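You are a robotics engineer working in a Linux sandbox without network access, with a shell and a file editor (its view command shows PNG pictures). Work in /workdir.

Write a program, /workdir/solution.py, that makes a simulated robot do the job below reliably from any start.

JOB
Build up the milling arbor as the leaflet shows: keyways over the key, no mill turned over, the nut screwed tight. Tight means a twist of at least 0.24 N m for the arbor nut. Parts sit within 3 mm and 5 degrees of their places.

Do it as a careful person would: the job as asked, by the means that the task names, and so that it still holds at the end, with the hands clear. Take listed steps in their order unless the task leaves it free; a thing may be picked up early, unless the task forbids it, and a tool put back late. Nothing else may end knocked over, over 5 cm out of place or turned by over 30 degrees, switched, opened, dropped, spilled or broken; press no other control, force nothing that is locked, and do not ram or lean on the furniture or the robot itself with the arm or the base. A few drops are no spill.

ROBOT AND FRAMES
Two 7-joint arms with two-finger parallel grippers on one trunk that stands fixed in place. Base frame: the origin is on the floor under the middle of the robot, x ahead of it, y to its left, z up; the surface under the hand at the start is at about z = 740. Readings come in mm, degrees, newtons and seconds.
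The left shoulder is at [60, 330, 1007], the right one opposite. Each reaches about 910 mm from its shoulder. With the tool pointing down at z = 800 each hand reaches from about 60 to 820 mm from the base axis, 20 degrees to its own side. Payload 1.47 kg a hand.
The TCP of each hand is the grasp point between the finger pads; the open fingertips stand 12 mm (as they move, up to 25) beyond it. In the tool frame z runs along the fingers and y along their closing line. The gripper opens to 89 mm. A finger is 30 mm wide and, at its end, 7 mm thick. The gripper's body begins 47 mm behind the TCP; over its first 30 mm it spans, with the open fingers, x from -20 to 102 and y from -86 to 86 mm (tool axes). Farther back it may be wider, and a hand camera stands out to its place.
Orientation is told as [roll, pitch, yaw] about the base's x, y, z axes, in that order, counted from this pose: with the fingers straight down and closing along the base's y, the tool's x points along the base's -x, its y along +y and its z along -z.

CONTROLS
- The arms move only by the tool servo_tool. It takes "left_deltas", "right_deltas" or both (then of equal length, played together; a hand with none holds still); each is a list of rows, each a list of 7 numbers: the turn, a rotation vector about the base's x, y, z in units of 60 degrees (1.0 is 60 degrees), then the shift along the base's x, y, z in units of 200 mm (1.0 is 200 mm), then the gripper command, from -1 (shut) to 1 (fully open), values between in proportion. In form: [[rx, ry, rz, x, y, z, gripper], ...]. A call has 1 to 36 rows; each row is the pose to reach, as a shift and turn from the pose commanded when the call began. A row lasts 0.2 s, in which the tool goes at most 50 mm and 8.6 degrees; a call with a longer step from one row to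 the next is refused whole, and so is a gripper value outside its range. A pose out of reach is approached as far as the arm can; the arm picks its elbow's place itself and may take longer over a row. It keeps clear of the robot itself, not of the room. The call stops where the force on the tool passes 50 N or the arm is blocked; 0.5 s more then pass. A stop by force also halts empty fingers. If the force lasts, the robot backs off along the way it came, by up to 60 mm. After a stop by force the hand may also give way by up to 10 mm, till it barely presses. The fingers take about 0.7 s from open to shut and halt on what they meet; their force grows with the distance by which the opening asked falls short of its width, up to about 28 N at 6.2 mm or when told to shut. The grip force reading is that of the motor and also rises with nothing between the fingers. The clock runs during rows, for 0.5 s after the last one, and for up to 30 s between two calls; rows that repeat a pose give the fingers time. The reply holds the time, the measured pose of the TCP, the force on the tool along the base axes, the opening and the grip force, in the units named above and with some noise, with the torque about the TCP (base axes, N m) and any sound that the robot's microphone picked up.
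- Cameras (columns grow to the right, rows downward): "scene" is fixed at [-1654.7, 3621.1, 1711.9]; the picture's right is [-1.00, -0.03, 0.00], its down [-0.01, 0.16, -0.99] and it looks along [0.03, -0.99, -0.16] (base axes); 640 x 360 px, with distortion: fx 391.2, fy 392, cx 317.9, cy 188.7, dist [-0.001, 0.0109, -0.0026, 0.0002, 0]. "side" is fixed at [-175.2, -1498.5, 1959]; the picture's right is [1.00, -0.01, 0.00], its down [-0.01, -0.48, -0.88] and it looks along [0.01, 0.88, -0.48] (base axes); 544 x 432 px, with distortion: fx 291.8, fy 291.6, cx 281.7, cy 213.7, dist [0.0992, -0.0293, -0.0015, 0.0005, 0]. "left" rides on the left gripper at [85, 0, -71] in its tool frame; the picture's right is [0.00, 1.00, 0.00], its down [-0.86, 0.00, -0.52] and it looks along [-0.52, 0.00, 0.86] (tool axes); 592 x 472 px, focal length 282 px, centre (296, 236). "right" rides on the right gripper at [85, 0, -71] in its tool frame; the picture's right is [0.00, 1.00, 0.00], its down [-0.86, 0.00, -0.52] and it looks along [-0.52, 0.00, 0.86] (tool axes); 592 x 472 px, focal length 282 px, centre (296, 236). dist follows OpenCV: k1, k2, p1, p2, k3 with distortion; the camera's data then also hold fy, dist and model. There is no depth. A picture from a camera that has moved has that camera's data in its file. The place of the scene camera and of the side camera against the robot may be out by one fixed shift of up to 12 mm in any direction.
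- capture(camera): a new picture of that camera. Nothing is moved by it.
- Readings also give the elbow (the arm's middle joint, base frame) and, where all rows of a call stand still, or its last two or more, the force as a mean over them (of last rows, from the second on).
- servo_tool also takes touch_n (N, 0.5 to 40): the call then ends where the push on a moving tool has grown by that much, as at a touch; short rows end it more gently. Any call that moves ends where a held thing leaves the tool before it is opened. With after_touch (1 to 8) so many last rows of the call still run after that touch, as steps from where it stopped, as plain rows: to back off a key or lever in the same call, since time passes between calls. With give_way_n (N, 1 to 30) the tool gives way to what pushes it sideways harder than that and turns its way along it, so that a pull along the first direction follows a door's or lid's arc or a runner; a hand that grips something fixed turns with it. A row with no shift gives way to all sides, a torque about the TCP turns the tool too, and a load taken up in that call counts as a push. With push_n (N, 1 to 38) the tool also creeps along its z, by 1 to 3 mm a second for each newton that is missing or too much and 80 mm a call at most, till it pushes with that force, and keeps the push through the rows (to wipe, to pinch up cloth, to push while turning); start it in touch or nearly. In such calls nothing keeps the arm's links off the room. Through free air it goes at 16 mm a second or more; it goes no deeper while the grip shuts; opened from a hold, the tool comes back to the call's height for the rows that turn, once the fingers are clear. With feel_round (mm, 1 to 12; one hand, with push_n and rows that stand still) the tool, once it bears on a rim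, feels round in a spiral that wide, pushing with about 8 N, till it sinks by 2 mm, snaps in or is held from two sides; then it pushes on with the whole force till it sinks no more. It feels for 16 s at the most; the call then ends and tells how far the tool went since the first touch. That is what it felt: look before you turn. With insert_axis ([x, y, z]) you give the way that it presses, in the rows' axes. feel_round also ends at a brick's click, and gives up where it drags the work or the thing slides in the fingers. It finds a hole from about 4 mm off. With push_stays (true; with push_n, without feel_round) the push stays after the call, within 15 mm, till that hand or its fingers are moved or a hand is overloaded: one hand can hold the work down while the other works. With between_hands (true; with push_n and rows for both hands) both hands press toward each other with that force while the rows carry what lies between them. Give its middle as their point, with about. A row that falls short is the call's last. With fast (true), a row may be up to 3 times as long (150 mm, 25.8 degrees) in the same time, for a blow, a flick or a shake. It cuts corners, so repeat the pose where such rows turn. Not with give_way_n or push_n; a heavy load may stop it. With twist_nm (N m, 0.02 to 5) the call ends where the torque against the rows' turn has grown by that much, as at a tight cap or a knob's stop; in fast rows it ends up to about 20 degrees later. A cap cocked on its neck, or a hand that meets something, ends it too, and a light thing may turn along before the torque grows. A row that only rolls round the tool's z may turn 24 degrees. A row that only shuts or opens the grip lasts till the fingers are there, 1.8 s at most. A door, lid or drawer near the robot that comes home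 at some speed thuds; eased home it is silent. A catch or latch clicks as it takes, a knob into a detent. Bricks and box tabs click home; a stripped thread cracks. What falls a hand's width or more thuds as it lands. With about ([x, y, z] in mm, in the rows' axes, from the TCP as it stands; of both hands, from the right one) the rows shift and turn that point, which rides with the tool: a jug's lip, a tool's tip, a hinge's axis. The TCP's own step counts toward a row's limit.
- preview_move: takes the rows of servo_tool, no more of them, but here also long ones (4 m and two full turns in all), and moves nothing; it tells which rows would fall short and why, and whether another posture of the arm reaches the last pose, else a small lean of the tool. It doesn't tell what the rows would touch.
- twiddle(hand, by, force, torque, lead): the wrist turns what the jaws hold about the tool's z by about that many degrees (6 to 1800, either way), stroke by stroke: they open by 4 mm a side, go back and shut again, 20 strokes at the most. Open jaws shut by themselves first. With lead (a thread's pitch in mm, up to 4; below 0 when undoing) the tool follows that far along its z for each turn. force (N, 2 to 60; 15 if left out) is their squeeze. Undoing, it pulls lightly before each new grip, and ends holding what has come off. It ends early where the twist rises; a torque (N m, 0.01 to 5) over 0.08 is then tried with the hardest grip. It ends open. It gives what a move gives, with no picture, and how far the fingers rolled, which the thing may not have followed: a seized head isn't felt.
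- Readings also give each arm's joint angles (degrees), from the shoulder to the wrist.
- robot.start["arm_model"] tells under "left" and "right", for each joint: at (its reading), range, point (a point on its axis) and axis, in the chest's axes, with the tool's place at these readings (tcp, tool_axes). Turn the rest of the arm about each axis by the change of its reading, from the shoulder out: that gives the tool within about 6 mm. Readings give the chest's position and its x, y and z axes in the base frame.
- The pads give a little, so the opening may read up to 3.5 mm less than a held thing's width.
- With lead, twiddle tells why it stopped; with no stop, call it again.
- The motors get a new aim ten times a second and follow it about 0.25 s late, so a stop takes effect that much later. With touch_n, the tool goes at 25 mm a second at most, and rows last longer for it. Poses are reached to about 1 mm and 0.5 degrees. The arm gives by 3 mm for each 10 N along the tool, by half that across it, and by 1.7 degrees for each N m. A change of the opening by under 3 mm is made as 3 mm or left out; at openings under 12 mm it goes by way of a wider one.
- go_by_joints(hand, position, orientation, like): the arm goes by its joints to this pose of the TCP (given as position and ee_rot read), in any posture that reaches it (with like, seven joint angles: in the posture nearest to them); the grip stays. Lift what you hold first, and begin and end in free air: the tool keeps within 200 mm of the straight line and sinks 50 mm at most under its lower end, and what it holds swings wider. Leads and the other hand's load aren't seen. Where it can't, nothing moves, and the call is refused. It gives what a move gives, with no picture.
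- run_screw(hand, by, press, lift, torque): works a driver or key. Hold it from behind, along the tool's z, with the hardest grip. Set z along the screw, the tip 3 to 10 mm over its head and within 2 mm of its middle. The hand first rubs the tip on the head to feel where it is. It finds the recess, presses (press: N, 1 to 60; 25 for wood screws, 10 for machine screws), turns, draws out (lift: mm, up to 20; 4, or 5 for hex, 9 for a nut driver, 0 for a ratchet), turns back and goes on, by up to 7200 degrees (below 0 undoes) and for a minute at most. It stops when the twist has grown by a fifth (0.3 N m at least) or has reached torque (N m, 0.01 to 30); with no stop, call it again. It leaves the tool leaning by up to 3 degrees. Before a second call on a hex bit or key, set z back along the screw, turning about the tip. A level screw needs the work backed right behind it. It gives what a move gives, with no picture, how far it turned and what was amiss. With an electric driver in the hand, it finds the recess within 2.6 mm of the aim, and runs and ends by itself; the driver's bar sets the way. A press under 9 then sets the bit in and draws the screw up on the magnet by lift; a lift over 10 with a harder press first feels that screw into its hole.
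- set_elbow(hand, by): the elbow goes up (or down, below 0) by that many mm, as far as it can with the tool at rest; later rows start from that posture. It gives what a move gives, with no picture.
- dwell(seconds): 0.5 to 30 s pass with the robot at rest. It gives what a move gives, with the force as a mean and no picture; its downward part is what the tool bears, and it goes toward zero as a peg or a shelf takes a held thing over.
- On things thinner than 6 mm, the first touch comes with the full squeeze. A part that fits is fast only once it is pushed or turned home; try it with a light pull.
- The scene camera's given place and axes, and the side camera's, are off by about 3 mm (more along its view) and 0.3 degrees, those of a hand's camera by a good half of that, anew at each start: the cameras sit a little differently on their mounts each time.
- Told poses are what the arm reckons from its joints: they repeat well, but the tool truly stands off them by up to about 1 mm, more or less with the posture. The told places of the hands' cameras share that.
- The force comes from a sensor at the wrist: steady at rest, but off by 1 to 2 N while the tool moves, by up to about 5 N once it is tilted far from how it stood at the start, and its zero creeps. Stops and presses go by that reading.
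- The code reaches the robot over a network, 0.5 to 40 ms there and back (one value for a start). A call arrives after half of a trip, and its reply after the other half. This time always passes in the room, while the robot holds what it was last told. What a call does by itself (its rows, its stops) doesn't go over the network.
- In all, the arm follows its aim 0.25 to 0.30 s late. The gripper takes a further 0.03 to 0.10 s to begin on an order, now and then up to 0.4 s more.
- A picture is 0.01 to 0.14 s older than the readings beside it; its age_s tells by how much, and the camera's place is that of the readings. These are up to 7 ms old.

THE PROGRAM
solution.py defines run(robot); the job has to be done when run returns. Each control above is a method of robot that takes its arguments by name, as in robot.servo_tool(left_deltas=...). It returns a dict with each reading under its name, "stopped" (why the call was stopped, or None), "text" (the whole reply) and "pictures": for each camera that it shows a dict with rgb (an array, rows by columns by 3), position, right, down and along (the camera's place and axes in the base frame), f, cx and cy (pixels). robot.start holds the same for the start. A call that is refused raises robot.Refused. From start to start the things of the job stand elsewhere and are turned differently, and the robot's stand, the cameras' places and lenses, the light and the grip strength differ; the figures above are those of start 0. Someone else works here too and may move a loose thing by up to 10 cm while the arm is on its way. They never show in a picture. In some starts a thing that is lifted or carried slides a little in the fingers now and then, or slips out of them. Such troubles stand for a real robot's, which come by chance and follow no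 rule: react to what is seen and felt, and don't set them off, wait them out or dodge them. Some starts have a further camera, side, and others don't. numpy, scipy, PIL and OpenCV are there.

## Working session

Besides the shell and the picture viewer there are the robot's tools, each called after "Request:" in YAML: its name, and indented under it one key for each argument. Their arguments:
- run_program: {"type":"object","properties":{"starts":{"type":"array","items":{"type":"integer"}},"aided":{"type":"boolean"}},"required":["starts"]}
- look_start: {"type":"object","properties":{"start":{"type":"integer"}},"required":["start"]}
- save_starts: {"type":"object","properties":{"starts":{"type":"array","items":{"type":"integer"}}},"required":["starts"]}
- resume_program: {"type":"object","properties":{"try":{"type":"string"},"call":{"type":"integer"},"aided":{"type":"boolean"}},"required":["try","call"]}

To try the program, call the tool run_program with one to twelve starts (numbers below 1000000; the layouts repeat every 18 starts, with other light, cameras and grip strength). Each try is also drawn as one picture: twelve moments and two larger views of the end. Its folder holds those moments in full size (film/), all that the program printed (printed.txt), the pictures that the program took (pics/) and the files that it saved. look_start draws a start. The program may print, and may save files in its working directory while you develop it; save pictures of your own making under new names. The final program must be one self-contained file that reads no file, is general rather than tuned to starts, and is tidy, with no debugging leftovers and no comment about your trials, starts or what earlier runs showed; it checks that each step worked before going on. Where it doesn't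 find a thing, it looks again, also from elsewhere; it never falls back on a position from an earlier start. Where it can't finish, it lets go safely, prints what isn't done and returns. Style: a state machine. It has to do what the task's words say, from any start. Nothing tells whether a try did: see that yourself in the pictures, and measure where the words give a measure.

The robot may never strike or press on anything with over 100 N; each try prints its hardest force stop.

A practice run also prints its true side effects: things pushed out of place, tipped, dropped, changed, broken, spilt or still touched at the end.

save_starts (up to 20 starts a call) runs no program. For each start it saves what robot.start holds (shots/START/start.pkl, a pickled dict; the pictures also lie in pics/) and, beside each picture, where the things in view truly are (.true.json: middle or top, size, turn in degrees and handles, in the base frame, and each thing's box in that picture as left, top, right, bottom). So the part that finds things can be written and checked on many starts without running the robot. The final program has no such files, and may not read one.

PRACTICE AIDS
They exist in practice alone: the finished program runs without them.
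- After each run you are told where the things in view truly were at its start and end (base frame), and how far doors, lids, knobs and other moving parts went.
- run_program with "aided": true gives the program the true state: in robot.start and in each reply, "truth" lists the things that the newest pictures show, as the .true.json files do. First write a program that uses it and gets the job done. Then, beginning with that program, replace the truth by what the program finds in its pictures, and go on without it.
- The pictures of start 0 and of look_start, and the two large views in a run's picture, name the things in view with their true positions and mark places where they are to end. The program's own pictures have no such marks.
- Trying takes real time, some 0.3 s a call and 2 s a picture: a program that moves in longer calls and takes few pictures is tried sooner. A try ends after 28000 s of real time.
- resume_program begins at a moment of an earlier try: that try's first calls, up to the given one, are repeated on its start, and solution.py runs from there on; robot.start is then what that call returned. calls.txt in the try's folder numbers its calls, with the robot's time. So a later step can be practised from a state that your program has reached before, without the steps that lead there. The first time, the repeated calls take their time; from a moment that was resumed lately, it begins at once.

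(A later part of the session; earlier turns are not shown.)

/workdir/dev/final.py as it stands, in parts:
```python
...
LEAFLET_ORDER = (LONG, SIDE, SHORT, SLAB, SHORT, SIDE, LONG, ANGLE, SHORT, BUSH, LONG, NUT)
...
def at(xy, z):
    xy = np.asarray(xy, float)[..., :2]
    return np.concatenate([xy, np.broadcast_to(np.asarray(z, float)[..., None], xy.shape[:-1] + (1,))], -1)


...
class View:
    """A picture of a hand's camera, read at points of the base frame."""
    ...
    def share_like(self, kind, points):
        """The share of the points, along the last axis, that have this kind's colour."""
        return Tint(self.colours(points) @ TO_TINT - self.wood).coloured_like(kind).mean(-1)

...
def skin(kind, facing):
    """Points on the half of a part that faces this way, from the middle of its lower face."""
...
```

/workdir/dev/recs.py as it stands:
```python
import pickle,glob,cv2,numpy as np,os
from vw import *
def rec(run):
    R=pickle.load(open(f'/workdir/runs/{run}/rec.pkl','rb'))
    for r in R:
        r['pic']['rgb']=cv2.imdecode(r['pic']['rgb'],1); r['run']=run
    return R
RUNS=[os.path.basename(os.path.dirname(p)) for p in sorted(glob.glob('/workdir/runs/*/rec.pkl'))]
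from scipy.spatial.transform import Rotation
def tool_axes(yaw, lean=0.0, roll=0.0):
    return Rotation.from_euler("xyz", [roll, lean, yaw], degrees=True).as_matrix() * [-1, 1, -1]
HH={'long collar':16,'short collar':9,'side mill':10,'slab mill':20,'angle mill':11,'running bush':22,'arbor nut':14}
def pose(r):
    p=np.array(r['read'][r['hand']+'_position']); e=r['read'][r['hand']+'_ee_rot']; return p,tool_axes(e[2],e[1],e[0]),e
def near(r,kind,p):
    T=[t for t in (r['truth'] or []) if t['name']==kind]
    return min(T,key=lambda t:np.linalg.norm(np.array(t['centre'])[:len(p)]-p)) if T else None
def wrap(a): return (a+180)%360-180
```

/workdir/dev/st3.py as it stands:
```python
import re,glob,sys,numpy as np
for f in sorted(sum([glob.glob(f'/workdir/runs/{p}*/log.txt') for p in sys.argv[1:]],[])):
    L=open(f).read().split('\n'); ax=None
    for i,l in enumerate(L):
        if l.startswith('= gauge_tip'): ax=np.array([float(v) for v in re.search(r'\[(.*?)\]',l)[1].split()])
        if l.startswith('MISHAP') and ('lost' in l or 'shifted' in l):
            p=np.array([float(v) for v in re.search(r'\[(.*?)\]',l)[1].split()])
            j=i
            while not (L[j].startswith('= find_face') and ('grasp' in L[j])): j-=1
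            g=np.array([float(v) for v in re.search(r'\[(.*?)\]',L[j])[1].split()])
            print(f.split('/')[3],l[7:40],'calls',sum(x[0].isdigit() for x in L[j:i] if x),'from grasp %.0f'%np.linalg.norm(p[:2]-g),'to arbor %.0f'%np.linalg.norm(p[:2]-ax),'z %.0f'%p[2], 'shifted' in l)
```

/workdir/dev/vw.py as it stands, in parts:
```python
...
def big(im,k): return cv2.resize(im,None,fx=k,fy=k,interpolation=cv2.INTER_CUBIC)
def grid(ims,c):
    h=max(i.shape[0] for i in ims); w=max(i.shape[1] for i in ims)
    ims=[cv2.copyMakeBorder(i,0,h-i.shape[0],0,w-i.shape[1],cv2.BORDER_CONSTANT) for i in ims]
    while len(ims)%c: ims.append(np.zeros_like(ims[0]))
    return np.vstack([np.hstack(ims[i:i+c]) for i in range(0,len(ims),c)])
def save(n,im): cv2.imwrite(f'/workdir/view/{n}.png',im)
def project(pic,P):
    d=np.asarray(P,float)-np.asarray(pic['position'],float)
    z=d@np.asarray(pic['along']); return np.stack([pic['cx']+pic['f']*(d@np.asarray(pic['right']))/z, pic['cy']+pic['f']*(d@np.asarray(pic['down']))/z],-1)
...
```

Request:
run_program:
  starts: [51,52,53,54,55,56,57,58,59,60,61,62]
  aided: true

```text
start 51: the program ran to its end; ended at 965 s after 439 calls; force stops 0; side effects: none; picture: runs/020_start51/film.png
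truly, at the start (base frame, mm): long collar middle [357.0, 216.0, 748.0], turned -130.0 degrees; side mill middle [437.0, 176.0, 745.0], turned 3.0 degrees; short collar middle [465.0, 43.0, 744.0], turned 1.0 degrees; slab mill middle [668.0, 37.0, 750.0], turned 88.0 degrees; short collar middle [585.0, 367.0, 744.0], turned -93.0 degrees; side mill middle [702.0, -45.0, 745.0], turned -28.0 degrees; long collar middle [587.0, 118.0, 748.0], turned -157.0 degrees; angle mill middle [418.0, -86.0, 745.0], turned -29.0 degrees; short collar middle [587.0, -147.0, 744.0], turned 71.0 degrees; running bush middle [639.0, -351.0, 751.0], turned -26.0 degrees; long collar middle [641.0, 148.0, 748.0], turned 103.0 degrees; arbor nut middle [728.0, 64.0, 747.0], turned -49.0 degrees
truly, at the end (base frame, mm): long collar middle [590.0, 0.0, 926.0], turned -91.0 degrees; side mill middle [590.0, 0.0, 807.0], turned -92.0 degrees; slab mill middle [590.0, 0.0, 831.0], turned -92.0 degrees; short collar middle [590.0, 0.0, 891.0], turned -89.0 degrees; side mill middle [590.0, 0.0, 855.0], turned -90.0 degrees; angle mill middle [590.0, 0.0, 881.0], turned -91.0 degrees; running bush middle [590.0, 0.0, 907.0], turned -91.0 degrees; arbor nut middle [590.0, 0.0, 941.0], turned 81.0 degrees
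side mill: the left hand lost its load
long collar: the right hand lost its load
The arbor is built up and its nut is tight.

start 52: the program ran to its end; ended at 918 s after 435 calls; force stops 0; side effects: none; picture: runs/020_start52/film.png
truly, at the start (base frame, mm): long collar middle [669.0, 93.0, 748.0], turned -130.0 degrees; side mill middle [459.0, 74.0, 745.0], turned 93.0 degrees; short collar middle [752.0, 246.0, 744.0], turned -46.0 degrees; slab mill middle [569.0, 23.0, 750.0], turned 88.0 degrees; short collar middle [615.0, 419.0, 744.0], turned -96.0 degrees; side mill middle [653.0, -132.0, 745.0], turned 7.0 degrees; long collar middle [675.0, 176.0, 748.0], turned -85.0 degrees; angle mill middle [749.0, 132.0, 745.0], turned -60.0 degrees; short collar middle [457.0, 251.0, 744.0], turned 47.0 degrees; running bush middle [684.0, -240.0, 751.0], turned 31.0 degrees; long collar middle [638.0, 306.0, 748.0], turned -149.0 degrees; arbor nut middle [460.0, 376.0, 747.0], turned 23.0 degrees
truly, at the end (base frame, mm): side mill middle [590.0, 150.0, 807.0], turned -92.0 degrees; short collar middle [590.0, 150.0, 891.0], turned -88.0 degrees; slab mill middle [590.0, 150.0, 831.0], turned -91.0 degrees; side mill middle [590.0, 150.0, 855.0], turned -90.0 degrees; long collar middle [590.0, 150.0, 926.0], turned -88.0 degrees; angle mill middle [590.0, 150.0, 881.0], turned -89.0 degrees; running bush middle [590.0, 150.0, 907.0], turned -88.0 degrees; arbor nut middle [590.0, 150.0, 941.0], turned 114.0 degrees; cover nut middle [570.0, -530.0, 747.0], turned 90.0 degrees; wear plate middle [560.0, -660.0, 759.0], turned -90.0 degrees; cover nut middle [640.0, -530.0, 747.0], turned 90.0 degrees; plate rest middle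 [560.0, -660.0, 748.0], turned -90.0 degrees
angle mill: the left hand lost its load
The arbor is built up and its nut is tight.

start 53: the program ran to its end; ended at 985 s after 434 calls; force stops 0; side effects: none; picture: runs/020_start53/film.png
truly, at the start (base frame, mm): long collar middle [537.0, 103.0, 748.0], turned 119.0 degrees; side mill middle [644.0, 37.0, 745.0], turned -159.0 degrees; short collar middle [790.0, -47.0, 744.0], turned 155.0 degrees; slab mill middle [520.0, -126.0, 750.0], turned 125.0 degrees; short collar middle [704.0, -38.0, 744.0], turned -31.0 degrees; side mill middle [761.0, -262.0, 745.0], turned -134.0 degrees; long collar middle [596.0, 301.0, 748.0], turned -117.0 degrees; angle mill middle [499.0, -357.0, 745.0], turned 92.0 degrees; short collar middle [516.0, -14.0, 744.0], turned 18.0 degrees; running bush middle [593.0, -227.0, 751.0], turned -3.0 degrees; long collar middle [666.0, 111.0, 748.0], turned -150.0 degrees; arbor nut middle [485.0, 121.0, 747.0], turned 89.0 degrees
truly, at the end (base frame, mm): side mill middle [640.0, -100.0, 807.0], turned -87.0 degrees; slab mill middle [640.0, -100.0, 831.0], turned -90.0 degrees; side mill middle [640.0, -100.0, 855.0], turned -90.0 degrees; long collar middle [640.0, -100.0, 926.0], turned -88.0 degrees; angle mill middle [640.0, -100.0, 881.0], turned -91.0 degrees; arbor nut middle [640.0, -100.0, 941.0], turned -138.0 degrees
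The arbor is built up and its nut is tight.

start 54: the program ran to its end; ended at 937 s after 458 calls; force stops 0; side effects: none; picture: runs/020_start54/film.png
truly, at the start (base frame, mm): long collar middle [701.0, 177.0, 748.0], turned 25.0 degrees; side mill middle [718.0, -254.0, 745.0], turned -160.0 degrees; short collar middle [436.0, 153.0, 744.0], turned 65.0 degrees; slab mill middle [446.0, -62.0, 750.0], turned 153.0 degrees; short collar middle [498.0, 34.0, 744.0], turned -45.0 degrees; side mill middle [731.0, -168.0, 745.0], turned 152.0 degrees; long collar middle [507.0, 94.0, 748.0], turned -115.0 degrees; angle mill middle [652.0, -143.0, 745.0], turned -175.0 degrees; short collar middle [723.0, 7.0, 744.0], turned -46.0 degrees; running bush middle [645.0, -421.0, 751.0], turned -14.0 degrees; long collar middle [771.0, 322.0, 748.0], turned -4.0 degrees; arbor nut middle [602.0, 192.0, 747.0], turned -124.0 degrees
truly, at the end (base frame, mm): side mill middle [590.0, 0.0, 807.0], turned -88.0 degrees; slab mill middle [590.0, 0.0, 831.0], turned -92.0 degrees; side mill middle [590.0, 0.0, 855.0], turned -91.0 degrees; angle mill middle [590.0, 0.0, 881.0], turned -90.0 degrees; short collar middle [590.0, 0.0, 891.0], turned -87.0 degrees; running bush middle [590.0, 0.0, 907.0], turned -87.0 degrees; long collar middle [590.0, 0.0, 926.0], turned -87.0 degrees; arbor nut middle [590.0, 0.0, 942.0], turned -85.0 degrees
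slab mill: the left hand lost its load
short collar: the left hand lost its load
side mill: the right hand lost its load
Not done: arbor nut

start 55: the program ran to its end; ended at 894 s after 408 calls; force stops 0; side effects: none; picture: runs/020_start55/film.png
truly, at the start (base frame, mm): long collar middle [416.0, 366.0, 748.0], turned -177.0 degrees; side mill middle [661.0, 299.0, 745.0], turned 5.0 degrees; short collar middle [673.0, 151.0, 744.0], turned 144.0 degrees; slab mill middle [554.0, -4.0, 750.0], turned 71.0 degrees; short collar middle [745.0, 490.0, 744.0], turned -146.0 degrees; side mill middle [723.0, 64.0, 745.0], turned -137.0 degrees; long collar middle [734.0, 369.0, 748.0], turned 96.0 degrees; angle mill middle [462.0, 209.0, 745.0], turned 37.0 degrees; short collar middle [555.0, 270.0, 744.0], turned 25.0 degrees; running bush middle [647.0, 48.0, 751.0], turned 76.0 degrees; long collar middle [642.0, 446.0, 748.0], turned 102.0 degrees; arbor nut middle [470.0, 485.0, 747.0], turned -131.0 degrees
truly, at the end (base frame, mm): side mill middle [590.0, 150.0, 807.0], turned -91.0 degrees; short collar middle [590.0, 150.0, 891.0], turned -89.0 degrees; slab mill middle [590.0, 150.0, 831.0], turned -91.0 degrees; side mill middle [590.0, 150.0, 855.0], turned -91.0 degrees; long collar middle [590.0, 150.0, 926.0], turned -90.0 degrees; angle mill middle [590.0, 150.0, 881.0], turned -91.0 degrees; running bush middle [590.0, 150.0, 907.0], turned -90.0 degrees; arbor nut middle [590.0, 150.0, 941.0], turned -85.0 degrees; cover nut middle [570.0, -530.0, 747.0], turned 90.0 degrees; wear plate middle [560.0, -660.0, 759.0], turned -90.0 degrees; cover nut middle [640.0, -530.0, 747.0], turned 90.0 degrees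; plate rest middle [560.0, -660.0, 748.0], turned -90.0 degrees
side mill: it is not where it was seen
running bush: the left hand lost its load
The arbor is built up and its nut is tight.

start 56: the program ran to its end; ended at 1284 s after 644 calls; force stops 0; side effects: none; picture: runs/020_start56/film.png
truly, at the start (base frame, mm): long collar middle [707.0, 312.0, 748.0], turned 37.0 degrees; side mill middle [714.0, -60.0, 745.0], turned 100.0 degrees; short collar middle [482.0, 69.0, 744.0], turned -128.0 degrees; slab mill middle [449.0, -3.0, 750.0], turned 52.0 degrees; short collar middle [386.0, 48.0, 744.0], turned 143.0 degrees; side mill middle [694.0, -401.0, 745.0], turned -85.0 degrees; long collar middle [714.0, 126.0, 748.0], turned 0.0 degrees; angle mill middle [516.0, -120.0, 745.0], turned -150.0 degrees; short collar middle [780.0, 256.0, 744.0], turned -17.0 degrees; running bush middle [545.0, -411.0, 751.0], turned -23.0 degrees; long collar middle [489.0, 352.0, 748.0], turned 96.0 degrees; arbor nut middle [622.0, 186.0, 747.0], turned -147.0 degrees
truly, at the end (base frame, mm): side mill middle [590.0, 0.0, 855.0], turned -91.0 degrees; slab mill middle [590.0, 0.0, 831.0], turned -90.0 degrees; side mill middle [590.0, 0.0, 807.0], turned -92.0 degrees; long collar middle [590.0, 0.0, 926.0], turned -89.0 degrees; angle mill middle [590.0, 0.0, 881.0], turned -90.0 degrees; short collar middle [590.0, 0.0, 891.0], turned -88.0 degrees; running bush middle [590.0, 0.0, 907.0], turned -89.0 degrees; arbor nut middle [590.0, 0.0, 941.0], turned -62.0 degrees
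slab mill: it is not where it was seen
slab mill: it is not where it was seen
slab mill: the right hand lost its load
slab mill: the left hand lost its load
slab mill: the right hand lost its load
side mill: the right hand lost its load
side mill: the right hand lost its load
long collar: it is not where it was seen
short collar: the spot on the bench is not free
running bush: the right hand lost its load
The arbor is built up and its nut is tight.

start 57: the program ran to its end; ended at 1414 s after 818 calls; force stops 0; side effects: none; picture: runs/020_start57/film.png
truly, at the start (base frame, mm): long collar middle [455.0, -117.0, 748.0], turned 117.0 degrees; side mill middle [768.0, -408.0, 745.0], turned 84.0 degrees; short collar middle [738.0, 166.0, 744.0], turned -20.0 degrees; slab mill middle [591.0, -330.0, 750.0], turned 48.0 degrees; short collar middle [544.0, 223.0, 744.0], turned -20.0 degrees; side mill middle [431.0, -366.0, 745.0], turned 50.0 degrees; long collar middle [544.0, 292.0, 748.0], turned 110.0 degrees; angle mill middle [487.0, -238.0, 745.0], turned 92.0 degrees; short collar middle [708.0, -60.0, 744.0], turned 151.0 degrees; running bush middle [611.0, -227.0, 751.0], turned 160.0 degrees; long collar middle [452.0, 91.0, 748.0], turned -94.0 degrees; arbor nut middle [671.0, 303.0, 747.0], turned -65.0 degrees
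truly, at the end (base frame, mm): long collar middle [464.0, -67.0, 753.0], turned 131.0 degrees; side mill middle [590.0, -50.0, 855.0], turned -90.0 degrees; slab mill middle [590.0, -50.0, 831.0], turned -91.0 degrees; side mill middle [590.0, -50.0, 807.0], turned -92.0 degrees; angle mill middle [590.0, -50.0, 881.0], turned -90.0 degrees; running bush middle [590.0, -50.0, 907.0], turned -87.0 degrees
long collar: the left hand lost its load
long collar: the fingers did not get it
long collar: the fingers did not get it
long collar: it is not where it was seen
short collar: the left hand lost its load
long collar: the fingers did not get it
long collar: the fingers did not get it
long collar: it is not where it was seen
angle mill: it does not go down the arbor
long collar: the fingers did not get it
long collar: the fingers did not get it
long collar: it is not where it was seen
long collar: the fingers did not get it
long collar: the fingers did not get it
long collar: the fingers did not get it
long collar: it is not where it was seen
long collar: it does not go over the arbor's tip
long collar: it does not go over the arbor's tip
Not done: long collar, arbor nut

start 58: the program ran to its end; ended at 1108 s after 666 calls; force stops 0; side effects: none; picture: runs/020_start58/film.png
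truly, at the start (base frame, mm): long collar middle [739.0, -255.0, 748.0], turned 141.0 degrees; side mill middle [507.0, -374.0, 745.0], turned -138.0 degrees; short collar middle [634.0, -97.0, 744.0], turned 133.0 degrees; slab mill middle [676.0, -277.0, 750.0], turned 165.0 degrees; short collar middle [745.0, -158.0, 744.0], turned -116.0 degrees; side mill middle [577.0, -543.0, 745.0], turned -42.0 degrees; long collar middle [620.0, 165.0, 748.0], turned 99.0 degrees; angle mill middle [758.0, -469.0, 745.0], turned 168.0 degrees; short collar middle [511.0, 113.0, 744.0], turned 174.0 degrees; running bush middle [689.0, -347.0, 751.0], turned 55.0 degrees; long collar middle [455.0, 77.0, 748.0], turned -24.0 degrees; arbor nut middle [662.0, 44.0, 747.0], turned 27.0 degrees
truly, at the end (base frame, mm): long collar middle [439.0, 190.0, 754.0], turned 120.0 degrees; side mill middle [590.0, -250.0, 807.0], turned -88.0 degrees; slab mill middle [590.0, -250.0, 831.0], turned -91.0 degrees; side mill middle [590.0, -250.0, 855.0], turned -91.0 degrees; angle mill middle [590.0, -250.0, 881.0], turned -90.0 degrees; running bush middle [590.0, -250.0, 907.0], turned -87.0 degrees; arbor nut middle [662.0, 44.0, 747.0], turned 27.0 degrees
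short collar: the right hand lost its load
long collar: it is not where it was seen
long collar: the right hand lost its load
long collar: it is not on the arbor
angle mill: the right hand lost its load
angle mill: the right hand lost its load
long collar: the fingers did not get it
long collar: the fingers did not get it
long collar: the fingers did not get it
long collar: the fingers did not get it
long collar: it is not where it was seen
long collar: the fingers did not get it
long collar: it is not where it was seen
long collar: the fingers did not get it
long collar: the fingers did not get it
Not done: long collar, arbor nut

start 59: the program ran to its end; ended at 875 s after 387 calls; force stops 0; side effects: none; picture: runs/020_start59/film.png
truly, at the start (base frame, mm): long collar middle [495.0, 417.0, 748.0], turned 16.0 degrees; side mill middle [519.0, 14.0, 745.0], turned 9.0 degrees; short collar middle [520.0, 135.0, 744.0], turned 82.0 degrees; slab mill middle [494.0, -213.0, 750.0], turned 81.0 degrees; short collar middle [757.0, 94.0, 744.0], turned -113.0 degrees; side mill middle [734.0, -82.0, 745.0], turned -151.0 degrees; long collar middle [703.0, 237.0, 748.0], turned -35.0 degrees; angle mill middle [489.0, -102.0, 745.0], turned -136.0 degrees; short collar middle [731.0, 163.0, 744.0], turned -49.0 degrees; running bush middle [656.0, -203.0, 751.0], turned 102.0 degrees; long collar middle [509.0, 206.0, 748.0], turned -30.0 degrees; arbor nut middle [707.0, 307.0, 747.0], turned -2.0 degrees
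truly, at the end (base frame, mm): long collar middle [640.0, 0.0, 926.0], turned -90.0 degrees; side mill middle [640.0, 0.0, 807.0], turned -89.0 degrees; slab mill middle [640.0, 0.0, 831.0], turned -91.0 degrees; side mill middle [640.0, 0.0, 855.0], turned -90.0 degrees; angle mill middle [640.0, 0.0, 881.0], turned -91.0 degrees; running bush middle [640.0, 0.0, 907.0], turned -89.0 degrees; arbor nut middle [640.0, 0.0, 941.0], turned 88.0 degrees
The arbor is built up and its nut is tight.

start 60: the program ran to its end; ended at 1151 s after 584 calls; force stops 0; side effects: none; picture: runs/020_start60/film.png
truly, at the start (base frame, mm): long collar middle [687.0, 107.0, 748.0], turned 86.0 degrees; side mill middle [680.0, -123.0, 745.0], turned 87.0 degrees; short collar middle [701.0, 258.0, 744.0], turned -55.0 degrees; slab mill middle [570.0, -132.0, 750.0], turned 100.0 degrees; short collar middle [657.0, 315.0, 744.0], turned -100.0 degrees; side mill middle [604.0, -1.0, 745.0], turned -5.0 degrees; long collar middle [594.0, 425.0, 748.0], turned 89.0 degrees; angle mill middle [566.0, 254.0, 745.0], turned 115.0 degrees; short collar middle [492.0, 492.0, 744.0], turned -123.0 degrees; running bush middle [379.0, -94.0, 751.0], turned 133.0 degrees; long collar middle [429.0, 275.0, 748.0], turned 139.0 degrees; arbor nut middle [437.0, 547.0, 747.0], turned 155.0 degrees
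truly, at the end (base frame, mm): long collar middle [590.0, 150.0, 926.0], turned -90.0 degrees; side mill middle [590.0, 150.0, 855.0], turned -90.0 degrees; short collar middle [590.0, 150.0, 891.0], turned -88.0 degrees; slab mill middle [590.0, 150.0, 831.0], turned -91.0 degrees; side mill middle [590.0, 150.0, 807.0], turned -89.0 degrees; angle mill middle [590.0, 150.0, 881.0], turned -91.0 degrees; running bush middle [590.0, 150.0, 907.0], turned -90.0 degrees; arbor nut middle [590.0, 150.0, 941.0], turned -142.0 degrees; cover nut middle [570.0, -530.0, 747.0], turned 90.0 degrees; wear plate middle [560.0, -660.0, 759.0], turned -90.0 degrees; cover nut middle [640.0, -530.0, 747.0], turned 90.0 degrees; plate rest middle [560.0, -660.0, 748.0], turned -90.0 degrees
long collar: the left hand lost its load
short collar: the left hand lost its load
short collar: the left hand lost its load
slab mill: the left hand lost its load
angle mill: the left hand lost its load
short collar: the left hand lost its load
arbor nut: the left hand lost its load
The arbor is built up and its nut is tight.

start 61: the program ran to its end; ended at 955 s after 415 calls; force stops 0; side effects: none; picture: runs/020_start61/film.png
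truly, at the start (base frame, mm): long collar middle [719.0, 228.0, 748.0], turned -154.0 degrees; side mill middle [769.0, 55.0, 745.0], turned 87.0 degrees; short collar middle [788.0, 439.0, 744.0], turned -121.0 degrees; slab mill middle [619.0, -218.0, 750.0], turned 153.0 degrees; short collar middle [567.0, 288.0, 744.0], turned 4.0 degrees; side mill middle [603.0, -23.0, 745.0], turned 108.0 degrees; long collar middle [601.0, 341.0, 748.0], turned 169.0 degrees; angle mill middle [500.0, -76.0, 745.0], turned 86.0 degrees; short collar middle [637.0, 259.0, 744.0], turned -1.0 degrees; running bush middle [759.0, -91.0, 751.0], turned 145.0 degrees; long collar middle [695.0, 298.0, 748.0], turned -138.0 degrees; arbor nut middle [679.0, 431.0, 747.0], turned -154.0 degrees
truly, at the end (base frame, mm): side mill middle [640.0, 100.0, 855.0], turned -92.0 degrees; slab mill middle [640.0, 100.0, 831.0], turned -91.0 degrees; side mill middle [640.0, 100.0, 807.0], turned -92.0 degrees; long collar middle [640.0, 100.0, 926.0], turned -90.0 degrees; angle mill middle [640.0, 100.0, 881.0], turned -91.0 degrees; running bush middle [640.0, 100.0, 907.0], turned -90.0 degrees; arbor nut middle [640.0, 100.0, 941.0], turned -63.0 degrees; cover nut middle [620.0, -580.0, 747.0], turned 90.0 degrees
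short collar: it is not where it was seen
The arbor is built up and its nut is tight.

start 62: the program ran to its end; ended at 903 s after 393 calls; force stops 0; side effects: none; picture: runs/020_start62/film.png
truly, at the start (base frame, mm): long collar middle [553.0, -49.0, 748.0], turned 132.0 degrees; side mill middle [617.0, -255.0, 745.0], turned 57.0 degrees; short collar middle [605.0, 199.0, 744.0], turned 38.0 degrees; slab mill middle [729.0, 30.0, 750.0], turned -88.0 degrees; short collar middle [520.0, 298.0, 744.0], turned 67.0 degrees; side mill middle [716.0, -91.0, 745.0], turned 101.0 degrees; long collar middle [653.0, -46.0, 748.0], turned -105.0 degrees; angle mill middle [500.0, 109.0, 745.0], turned -35.0 degrees; short collar middle [695.0, 153.0, 744.0], turned -137.0 degrees; running bush middle [564.0, -125.0, 751.0], turned -15.0 degrees; long collar middle [684.0, 240.0, 748.0], turned -116.0 degrees; arbor nut middle [565.0, 384.0, 747.0], turned 64.0 degrees
truly, at the end (base frame, mm): long collar middle [590.0, 50.0, 926.0], turned -92.0 degrees; side mill middle [590.0, 50.0, 855.0], turned -89.0 degrees; slab mill middle [590.0, 50.0, 831.0], turned -91.0 degrees; short collar middle [590.0, 50.0, 891.0], turned -90.0 degrees; side mill middle [590.0, 50.0, 807.0], turned -92.0 degrees; angle mill middle [590.0, 50.0, 881.0], turned -92.0 degrees; running bush middle [590.0, 50.0, 907.0], turned -91.0 degrees; arbor nut middle [590.0, 50.0, 941.0], turned 156.0 degrees; cover nut middle [570.0, -630.0, 747.0], turned 90.0 degrees
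The arbor is built up and its nut is tight.
```

```bash
cd /workdir/dev; grep twidd ../runs/020_start54/log.txt | cut -c1-330; python st3.py 020; for s in 57 58; do echo $s; grep -n -m3 -B14 "MISHAP.*long collar.*lost" ../runs/020_start$s/log.txt | cut -c1-260 | head -24; done
```

```text
439 798.5 twidd l {'by': 540, 'force': 15, 'torque': 0.06, 'lead': 1.5} [589.5, 0.1, 965.7] [0.2, -0.3, 147.5] F [0.0, -0.1, 0.1] w 47.6 q [24, 31, 10, 73, -5, 75, 2] ['fingers rolled: 540.0', 'strokes: 5']
441 851.8 twidd l {'by': 720, 'force': 15, 'torque': 0.06, 'lead': 1.5} [590.6, -0.5, 963.8] [0.9, 0.1, 147.8] F [-0.1, 0.2, 0.1] w 48.0 q [24, 31, 9, 74, -4, 74, 2] ['fingers rolled: 720.0', 'strokes: 6']
443 895.2 twidd l {'by': 720, 'force': 15, 'torque': 0.06, 'lead': 1.5} [589.9, -0.8, 962.2] [-0.1, -0.5, 85.1] F [0.0, 0.0, 0.0] w 48.0 q [18, 32, 19, 74, -11, 74, -56] ['fingers rolled: 362.0', 'strokes: 6', 'stopped: the twist at the wrist rose to the torque asked for']
445 905.0 twidd l {'by': 70, 'force': 60, 'torque': 0.3, 'lead': 1.5} [589.9, -0.1, 961.7] [-0.1, 0.0, 78.4] F [0.0, 0.1, 0.1] w 47.6 q [17, 32, 20, 74, -11, 74, -63] ['fingers rolled: 70.0', 'strokes: 2']
447 912.8 twidd l {'by': 12, 'force': 60, 'torque': 0.28, 'lead': 1.5} [589.7, -0.1, 961.9] [0.2, 0.0, 136.0] F [0.0, 0.0, 0.0] w 48.0 q [23, 31, 11, 74, -6, 74, -8] ['fingers rolled: 12.0', 'strokes: 1']
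449 919.2 twidd l {'by': 12, 'force': 60, 'torque': 0.26, 'lead': 1.5} [589.5, -0.1, 962.3] [-0.3, -0.1, 136.3] F [0.0, 0.1, 0.0] w 48.0 q [24, 31, 11, 74, -6, 74, -8] ['fingers rolled: 12.0', 'strokes: 1']
451 925.4 twidd l {'by': 12, 'force': 60, 'torque': 0.25, 'lead': 1.5} [589.6, -0.0, 962.3] [0.2, 0.1, 135.9] F [0.0, 0.0, 0.1] w 47.6 q [23, 31, 11, 74, -6, 74, -8] ['fingers rolled: 12.0', 'strokes: 1']
020_start51 carry side mill the left hand los calls 2 from grasp 54 to arbor 182 z 802 False
020_start51 carry long collar the right hand  calls 3 from grasp 29 to arbor 110 z 924 False
020_start52 ferry angle mill the left hand lo calls 4 from grasp 205 to arbor 149 z 800 False
020_start54 carry slab mill the left hand los calls 2 from grasp 1 to arbor 158 z 925 False
020_start54 carry short collar the left hand  calls 2 from grasp 12 to arbor 205 z 804 False
020_start54 carry side mill the right hand lo calls 2 from grasp 70 to arbor 150 z 802 False
020_start55 grasp running bush the left hand  calls 1 from grasp 1 to arbor 116 z 803 False
020_start56 carry slab mill the right hand lo calls 3 from grasp 161 to arbor 170 z 984 False
020_start56 carry slab mill the left hand los calls 3 from grasp 97 to arbor 111 z 964 False
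020_start56 carry slab mill the right hand lo calls 2 from grasp 1 to arbor 110 z 803 False
020_start56 grasp side mill the right hand lo calls 1 from grasp 1 to arbor 138 z 801 False
020_start56 carry side mill the right hand lo calls 2 from grasp 44 to arbor 114 z 959 False
020_start56 carry running bush the right hand calls 3 from grasp 304 to arbor 110 z 983 False
020_start57 carry long collar the left hand l calls 2 from grasp 1 to arbor 151 z 1028 False
020_start57 carry short collar the left hand  calls 2 from grasp 49 to arbor 227 z 804 False
020_start58 carry short collar the right hand calls 2 from grasp 232 to arbor 140 z 804 False
020_start58 carry long collar the right hand  calls 4 from grasp 171 to arbor 2 z 981 False
020_start58 carry angle mill the right hand l calls 2 from grasp 76 to arbor 207 z 801 False
020_start58 grasp angle mill the right hand l calls 1 from grasp 1 to arbor 228 z 801 False
020_start60 grasp long collar the left hand l calls 1 from grasp 0 to arbor 204 z 804 False
020_start60 carry short collar the left hand  calls 3 from grasp 43 to arbor 140 z 984 False
020_start60 carry short collar the left hand  calls 3 from grasp 0 to arbor 140 z 948 False
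020_start60 carry slab mill the left hand los calls 2 from grasp 41 to arbor 246 z 803 False
020_start60 carry angle mill the left hand lo calls 5 from grasp 61 to arbor 57 z 979 False
020_start60 carry short collar the left hand  calls 3 from grasp 84 to arbor 110 z 933 False
020_start60 carry arbor nut the left hand los calls 3 from grasp 286 to arbor 141 z 984 False
57
65-50 85.8 go_by l  [454.3, -115.3, 1029.8] [0.1, 0.2, -120.0] F [0.1, 0.3, 0.3] w 88.8 q [48, 24, 0, 74, 0, 81, 108] 
66-51 88.2 servo l  [453.3, -113.6, 801.2] [-0.2, -0.3, -120.0] F [-0.1, 0.4, 0.1] w 40.8 q [48, 34, 0, 97, 0, 48, 108] 
67-52 capture left 18
68-= find_face inspect long collar [ 455.02 -117.19] sc 0.969 kw 29.5 pl 0.90 lead 0.28 off [ 1.52 -2.69] TRUE ([455.0, -117.0, 748.0], 'kw', 27.0, 'tilt', 0)
69-STATE grasp 0 long collar 
70-53 89.7 servo l  [454.8, -118.0, 788.4] [0.1, 0.1, -120.0] F [0.2, 0.5, -0.1] w 40.8 q [48, 36, 0, 96, 0, 47, 108] 
71-54 92.4 servo l {'touch_n': 2} [454.9, -117.2, 764.0] [0.0, 0.1, -120.0] F [0.2, 0.4, 0.7] w 40.8 q [48, 39, 0, 96, 0, 44, 108] ['stopped in row 11 (left hand): TOUCH']
72-55 93.5 servo l  [454.9, -117.2, 766.0] [0.1, 0.1, -120.0] F [0.5, 0.4, 0.4] w 40.8 q [48, 38, 0, 96, 0, 44, 108] 
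73-56 95.1 servo l  [454.9, -117.2, 765.9] [0.1, 0.1, -120.0] F [0.6, 0.4, 0.4] w 26.7 q [48, 38, 0, 96, 0, 44, 108] 
74-57 capture left 19
75-= find_face grasp long collar [ 454.74 -117.68] sc 0.978 kw 25.9 pl 0.94 lead 0.60 off [-0.29 -0.49] TRUE ([455.0, -117.0, 748.0], 'kw', 27.0, 'tilt', 0)
76-58 96.9 servo l  [454.9, -117.2, 803.5] [0.1, 0.1, -120.0] F [0.1, 0.1, -0.6] w 26.7 q [48, 35, 0, 96, 0, 48, 108] 
77-STATE carry 0 long collar ('bottom 777.6', array([-0.51,  0.  ,  9.9 ]), '147.7')
78-59 99.0 servo l  [454.8, -116.5, 1028.1] [-0.3, -0.1, -120.0] F [-0.1, 0.4, 0.1] w 0.0 q [48, 24, 0, 74, 0, 81, 108] ['heard: thud', 'stopped in row 8 (left hand): the held thing left the tool; the commanded pose is now the measured one']
79:MISHAP carry long collar the left hand lost its load [ 454.8 -116.5 1028.1] bottom 1002.2
58
338-227 capture right 51
339-= find_face inspect long collar [ 741.62 -331.65] sc 0.992 kw 49.0 pl 1.06 lead 0.72 off [-1.38  0.35] TRUE ([741.0, -332.0, 748.0], 'kw', 49.0, 'tilt', 0)
340-STATE grasp 6 long collar 
341-228 400.9 servo r  [742.4, -331.2, 787.9] [-0.2, 0.0, 20.2] F [-0.3, -0.1, 0.2] w 40.4 q [0, 54, -1, 64, 0, 60, 159] 
342-229 403.6 servo r {'touch_n': 2} [741.3, -331.2, 764.3] [-0.2, 0.1, 20.2] F [-0.3, 0.4, 0.6] w 40.4 q [0, 56, -1, 65, 1, 58, 159] ['stopped in row 11 (right hand): TOUCH']
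343-230 404.7 servo r  [741.5, -331.4, 766.5] [-0.2, 0.0, 20.2] F [-0.1, -0.1, 0.0] w 40.4 q [0, 56, -1, 65, 1, 58, 159] 
344-231 406.3 servo r  [741.5, -331.4, 766.5] [-0.2, 0.0, 20.2] F [0.0, -0.2, 0.0] w 26.8 q [0, 56, -1, 65, 1, 58, 159] 
345-232 capture right 52
346-= find_face grasp long collar [ 741.86 -331.48] sc 0.989 kw 48.3 pl 1.08 lead 0.74 off [0.24 0.17] TRUE ([741.0, -332.0, 748.0], 'kw', 49.0, 'tilt', 0)
347-233 408.1 servo r  [741.2, -331.5, 804.4] [-0.2, 0.0, 20.2] F [-0.1, 0.1, -0.2] w 26.8 q [0, 53, -1, 64, 1, 62, 159] 
348-STATE carry 6 long collar ('bottom 777.9', array([-0.31, -0.  , 10.5 ]), '28.5')
349-234 412.6 servo r  [696.7, -278.2, 804.0] [0.1, 0.2, 151.3] F [0.0, 0.0, -0.3] w 26.8 q [-11, 45, 22, 81, -19, 56, 44] 
350-235 414.8 servo r  [696.1, -277.7, 984.9] [0.2, -0.1, 151.3] F [-0.3, -0.2, -0.3] w 26.8 q [-10, 37, 25, 64, -15, 81, 41] 
351-236 416.0 servo r  [591.8, -249.8, 981.0] [-0.1, 0.0, 151.6] F [-0.1, 0.4, 0.2] w 0.0 q [-17, 14, 29, 99, -7, 68, 41] ['heard: thud', 'stopped in row 5 (right hand): the held thing left the tool; the commanded pose is now the measured one']
352:MISHAP carry long collar the right hand lost its load [ 591.8 -249.8  981. ] bottom 954.5
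```

```bash
cd /workdir/runs; grep -o "^= find_face [a-z]* [a-z]* [a-z]* .*'tilt', [0-9]*" 01[0-6]*/log.txt 020*/log.txt | awk '{t=$NF; if (t>12) print $1,$3,$4,$5,t}' | sed 's/log.txt:=//' | uniq -c; grep "find_face inspect long" 020_start57/log.txt 020_start58/log.txt | cut -c1-220; grep "not where" -B1 020_start5[56]/log.txt 020_start61/log.txt | head -0; for s in 55 56 61; do grep -B1 "STATE survey" 020_start$s/log.txt | grep find_face | cut -c1-220; done
```

```text
      1 020_start51/ inspect long collar 180
      1 020_start51/ grasp long collar 180
      1 020_start51/ carry long collar 180
     14 020_start57/ inspect long collar 90
      1 020_start57/ grasp long collar 90
      1 020_start57/ carry long collar 90
      1 020_start57/ inspect long collar 90
      1 020_start57/ grasp long collar 90
      1 020_start57/ carry long collar 90
      6 020_start58/ inspect long collar 90
      1 020_start58/ grasp long collar 90
      4 020_start58/ inspect long collar 90
020_start57/log.txt:= find_face inspect long collar [ 455.02 -117.19] sc 0.969 kw 29.5 pl 0.90 lead 0.28 off [ 1.52 -2.69] TRUE ([455.0, -117.0, 748.0], 'kw', 27.0, 'tilt', 0)
020_start57/log.txt:= find_face inspect long collar [ 521.06 -163.73] sc 1.019 kw 118.1 pl 0.56 lead 0.11 off [ 3.06 -1.23] TRUE ([520.0, -163.0, 754.0], 'kw', -2.0, 'tilt', 90)
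020_start57/log.txt:= find_face inspect long collar [ 520.99 -173.97] sc 1.022 kw 158.1 pl 0.63 lead 0.19 off [ 2.99 -8.47] TRUE ([521.0, -166.0, 754.0], 'kw', -1.0, 'tilt', 90)
020_start57/log.txt:= find_face inspect long collar [440.29 104.19] sc 0.991 kw 105.8 pl 0.27 lead 0.04 off [-10.21  11.69] TRUE ([462.0, 144.0, 748.0], 'kw', 175.0, 'tilt', 0)
020_start57/log.txt:= find_face inspect long collar [461.83 143.37] sc 0.970 kw 176.9 pl 0.96 lead 0.48 off [ 0.83 -1.63] TRUE ([462.0, 144.0, 748.0], 'kw', 175.0, 'tilt', 0)
020_start57/log.txt:= find_face inspect long collar [ 528.23 -150.72] sc 0.985 kw 109.5 pl 0.59 lead 0.07 off [-3.27 -1.72] TRUE ([532.0, -148.0, 754.0], 'kw', -21.0, 'tilt', 90)
020_start57/log.txt:= find_face inspect long collar [ 532.8  -145.69] sc 0.984 kw -27.7 pl 0.57 lead 0.11 off [1.3  3.31] TRUE ([532.0, -148.0, 754.0], 'kw', -50.0, 'tilt', 90)
020_start57/log.txt:= find_face inspect long collar [ 531.97 -157.03] sc 0.987 kw -152.2 pl 0.53 lead 0.14 off [ 0.47 -9.53] TRUE ([532.0, -149.0, 754.0], 'kw', -10.0, 'tilt', 90)
020_start57/log.txt:= find_face inspect long collar [544.11 291.86] sc 0.991 kw 20.4 pl 0.87 lead 0.28 off [ 0.61 -1.64] TRUE ([544.0, 292.0, 748.0], 'kw', 20.0, 'tilt', 0)
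020_start57/log.txt:= find_face inspect long collar [543.98 291.77] sc 0.996 kw 19.0 pl 0.87 lead 0.35 off [-0.13 -0.09] TRUE ([544.0, 292.0, 748.0], 'kw', 20.0, 'tilt', 0)
020_start57/log.txt:= find_face inspect long collar [ 532.64 -155.73] sc 0.999 kw 116.9 pl 0.59 lead 0.12 off [ 1.14 -8.23] TRUE ([532.0, -149.0, 754.0], 'kw', -10.0, 'tilt', 90)
020_start57/log.txt:= find_face inspect long collar [ 536.76 -151.61] sc 0.966 kw -31.1 pl 0.56 lead 0.20 off [0.76 3.39] TRUE ([535.0, -154.0, 753.0], 'kw', -50.0, 'tilt', 90)
020_start57/log.txt:= find_face inspect long collar [ 534.37 -165.05] sc 1.001 kw -53.3 pl 0.53 lead 0.13 off [-3.13 -7.05] TRUE ([536.0, -157.0, 754.0], 'kw', -10.0, 'tilt', 90)
020_start57/log.txt:= find_face inspect long collar [ 539.14 -154.73] sc 0.996 kw -163.3 pl 0.64 lead 0.24 off [3.14 1.77] TRUE ([536.0, -157.0, 754.0], 'kw', -10.0, 'tilt', 90)
020_start57/log.txt:= find_face inspect long collar [ 547.59 -154.82] sc 0.970 kw 50.3 pl 0.58 lead 0.06 off [8.59 1.68] TRUE ([540.0, -157.0, 754.0], 'kw', 11.0, 'tilt', 90)
020_start57/log.txt:= find_face inspect long collar [ 535.99 -156.88] sc 1.004 kw -121.7 pl 0.57 lead 0.10 off [-3.01 -0.38] TRUE ([540.0, -156.0, 754.0], 'kw', 12.0, 'tilt', 90)
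020_start57/log.txt:= find_face inspect long collar [ 546.65 -151.91] sc 0.975 kw 61.6 pl 0.61 lead 0.05 off [10.65  3.09] TRUE ([539.0, -154.0, 754.0], 'kw', 12.0, 'tilt', 90)
020_start57/log.txt:= find_face inspect long collar [ 536.61 -146.43] sc 1.046 kw 59.2 pl 0.52 lead 0.05 off [-10.04   5.48] TRUE ([539.0, -154.0, 754.0], 'kw', 12.0, 'tilt', 90)
020_start57/log.txt:= find_face inspect long collar [ 545.58 -145.65] sc 0.847 kw -16.8 pl 0.62 lead 0.16 off [9.58 7.85] TRUE ([539.0, -154.0, 754.0], 'kw', 12.0, 'tilt', 90)
020_start57/log.txt:= find_face inspect long collar [465.25 -57.26] sc 0.984 kw -66.5 pl 0.67 lead 0.05 off [0.66 7.89] TRUE ([462.0, -67.0, 754.0], 'kw', 41.0, 'tilt', 90)
020_start58/log.txt:= find_face inspect long collar [454.92  77.58] sc 0.994 kw -116.1 pl 0.98 lead 0.55 off [-0.08 -1.42] TRUE ([455.0, 77.0, 748.0], 'kw', -114.0, 'tilt', 0)
020_start58/log.txt:= find_face inspect long collar [ 748.77 -245.73] sc 1.007 kw -49.0 pl 0.28 lead 0.02 off [8.77 9.77] TRUE ([741.0, -332.0, 748.0], 'kw', 49.0, 'tilt', 0)
020_start58/log.txt:= find_face inspect long collar [ 741.62 -331.65] sc 0.992 kw 49.0 pl 1.06 lead 0.72 off [-1.38  0.35] TRUE ([741.0, -332.0, 748.0], 'kw', 49.0, 'tilt', 0)
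020_start58/log.txt:= find_face inspect long collar [621.21 166.08] sc 0.976 kw 11.5 pl 0.96 lead 0.26 off [-1.79 -2.92] TRUE ([620.0, 165.0, 748.0], 'kw', 9.0, 'tilt', 0)
020_start58/log.txt:= find_face inspect long collar [527.77  89.61] sc 0.983 kw 9.3 pl 0.85 lead 0.16 off [-2.57 -0.09] TRUE ([529.0, 89.0, 748.0], 'kw', 10.0, 'tilt', 0)
020_start58/log.txt:= find_face inspect long collar [528.15  89.64] sc 0.977 kw 9.2 pl 0.95 lead 0.52 off [0.37 0.03] TRUE ([529.0, 89.0, 748.0], 'kw', 10.0, 'tilt', 0)
020_start58/log.txt:= find_face inspect long collar [551.96 282.18] sc 0.989 kw -17.8 pl 0.62 lead 0.10 off [8.46 2.18] TRUE ([544.0, 279.0, 754.0], 'kw', 16.0, 'tilt', 90)
020_start58/log.txt:= find_face inspect long collar [538.85 270.37] sc 1.004 kw 144.3 pl 0.60 lead 0.10 off [-6.15 -9.63] TRUE ([545.0, 276.0, 753.0], 'kw', 13.0, 'tilt', 90)
020_start58/log.txt:= find_face inspect long collar [542.59 274.17] sc 0.999 kw 29.9 pl 0.64 lead 0.09 off [-2.41 -4.33] TRUE ([546.0, 275.0, 753.0], 'kw', 13.0, 'tilt', 90)
020_start58/log.txt:= find_face inspect long collar [539.55 262.28] sc 0.936 kw 112.4 pl 0.65 lead 0.28 off [-2.45 -5.72] TRUE ([541.0, 265.0, 754.0], 'kw', -10.0, 'tilt', 90)
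020_start58/log.txt:= find_face inspect long collar [540.5  274.54] sc 1.022 kw -48.0 pl 0.54 lead 0.00 off [-3.    5.04] TRUE ([541.0, 266.0, 754.0], 'kw', -30.0, 'tilt', 90)
020_start58/log.txt:= find_face inspect long collar [547.93 263.26] sc 0.972 kw -26.8 pl 0.64 lead 0.10 off [ 4.43 -7.74] TRUE ([541.0, 266.0, 754.0], 'kw', -30.0, 'tilt', 90)
020_start58/log.txt:= find_face inspect long collar [430.4  189.87] sc 1.016 kw -61.1 pl 0.55 lead 0.02 off [-12.91  12.06] TRUE ([435.0, 184.0, 754.0], 'kw', -40.0, 'tilt', 90)
020_start58/log.txt:= find_face inspect long collar [430.97 185.44] sc 1.036 kw -84.4 pl 0.52 lead 0.04 off [-4.53 -7.56] TRUE ([435.0, 188.0, 754.0], 'kw', -47.0, 'tilt', 90)
020_start58/log.txt:= find_face inspect long collar [438.09 191.38] sc 0.858 kw -171.3 pl 0.67 lead 0.01 off [ 2.59 -1.62] TRUE ([435.0, 188.0, 754.0], 'kw', -47.0, 'tilt', 90)
020_start58/log.txt:= find_face inspect long collar [439.76 188.2 ] sc 1.013 kw -3.3 pl 0.60 lead 0.06 off [ 1.26 -4.8 ] TRUE ([438.0, 190.0, 754.0], 'kw', -10.0, 'tilt', 90)
= find_face inspect side mill [662.86 286.84] sc 1.010 kw 151.8 pl 0.24 lead 0.01 off [ 2.36 -8.16] TRUE ([676.0, 223.0, 745.0], 'kw', -85.0, 'tilt', 0)
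= find_face inspect slab mill [449.93  -2.3 ] sc 0.982 kw -37.6 pl 1.28 lead 1.09 off [ 0.03 -0.37] TRUE ([449.0, -3.0, 750.0], 'kw', -38.0, 'tilt', 0)
= find_face inspect slab mill [449.58  -2.11] sc 0.988 kw -38.2 pl 1.11 lead 0.90 off [-0.41 -0.08] TRUE ([449.0, -3.0, 750.0], 'kw', -38.0, 'tilt', 0)
= find_face inspect long collar [489.64 352.49] sc 0.987 kw 7.4 pl 0.98 lead 0.50 off [ 0.14 -1.01] TRUE ([489.0, 352.0, 748.0], 'kw', 6.0, 'tilt', 0)
= find_face inspect short collar [648.19 267.89] sc 1.010 kw 9.4 pl 0.26 lead 0.02 off [10.19 11.89] TRUE ([578.0, 226.0, 744.0], 'kw', -90.0, 'tilt', 0)
```

```bash
cd /workdir/dev; cat > v3.py <<'E'
from recs import *
import final as F
ims=[]
for run,sel in (('020_start56','blue'),('020_start57','ly'),('020_start58','ly')):
    n=0
    for r in rec(run):
        if r['tag']!='inspect': continue
        k=F.LEAFLET_ORDER[r['done']]; t=near(r,k.name,r['part'])
        if t is None: continue
        p,A,e=pose(r); v=F.View(r['pic'],A@r['shift'])
        b=v.share_like(F.SHORT,F.at(t['centre'][:2],740)+F.skin(k,e[2]+180))
        if sel=='blue': 
            print(k.name,'%.2f'%b,v.wood.round(2),end='; ')
            if not (b>0.3 and k is not F.SHORT) and not (k is F.SHORT and n<1): continue
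        elif t.get('tilt')!=90: continue
        n+=1
        if n>5: continue
        c=project(r['pic'],t['centre']).astype(int)
        im=r['pic']['rgb'][max(c[1]-70,0):c[1]+70,c[0]-80:c[0]+80,::-1][::-1,::-1]
        ims.append(big(np.ascontiguousarray(im),1.6))
save('ly',grid(ims,5))
E
python v3.py
```

```text
long collar 0.06 [4.59 0.2  0.35]; side mill 0.00 [4.62 0.24 0.4 ]; short collar 1.00 [4.7  0.22 0.38]; slab mill 0.00 [4.5  0.23 0.4 ]; slab mill 0.62 [4.41 0.23 0.39]; slab mill 0.00 [4.52 0.23 0.4 ]; slab mill 0.75 [4.64 0.23 0.4 ]; slab mill 0.00 [4.55 0.23 0.4 ]; slab mill 0.00 [4.47 0.21 0.37]; slab mill 0.00 [4.52 0.22 0.38]; slab mill 0.00 [4.48 0.2  0.35]; slab mill 0.00 [4.46 0.2  0.36]; short collar 1.00 [4.63 0.23 0.39]; side mill 0.00 [4.45 0.22 0.39]; side mill 0.00 [4.5  0.22 0.38]; side mill 0.00 [4.46 0.23 0.39]; long collar 0.33 [4.64 0.21 0.37]; long collar 0.33 [4.61 0.2  0.35]; angle mill 0.00 [4.63 0.24 0.4 ]; short collar 0.96 [4.6  0.2  0.36]; short collar 1.00 [4.64 0.21 0.36]; running bush 0.00 [4.65 0.24 0.41]; running bush 0.00 [4.61 0.24 0.41]; long collar 0.15 [4.43 0.22 0.38]; arbor nut 0.00 [4.61 0.21 0.37]; 
```

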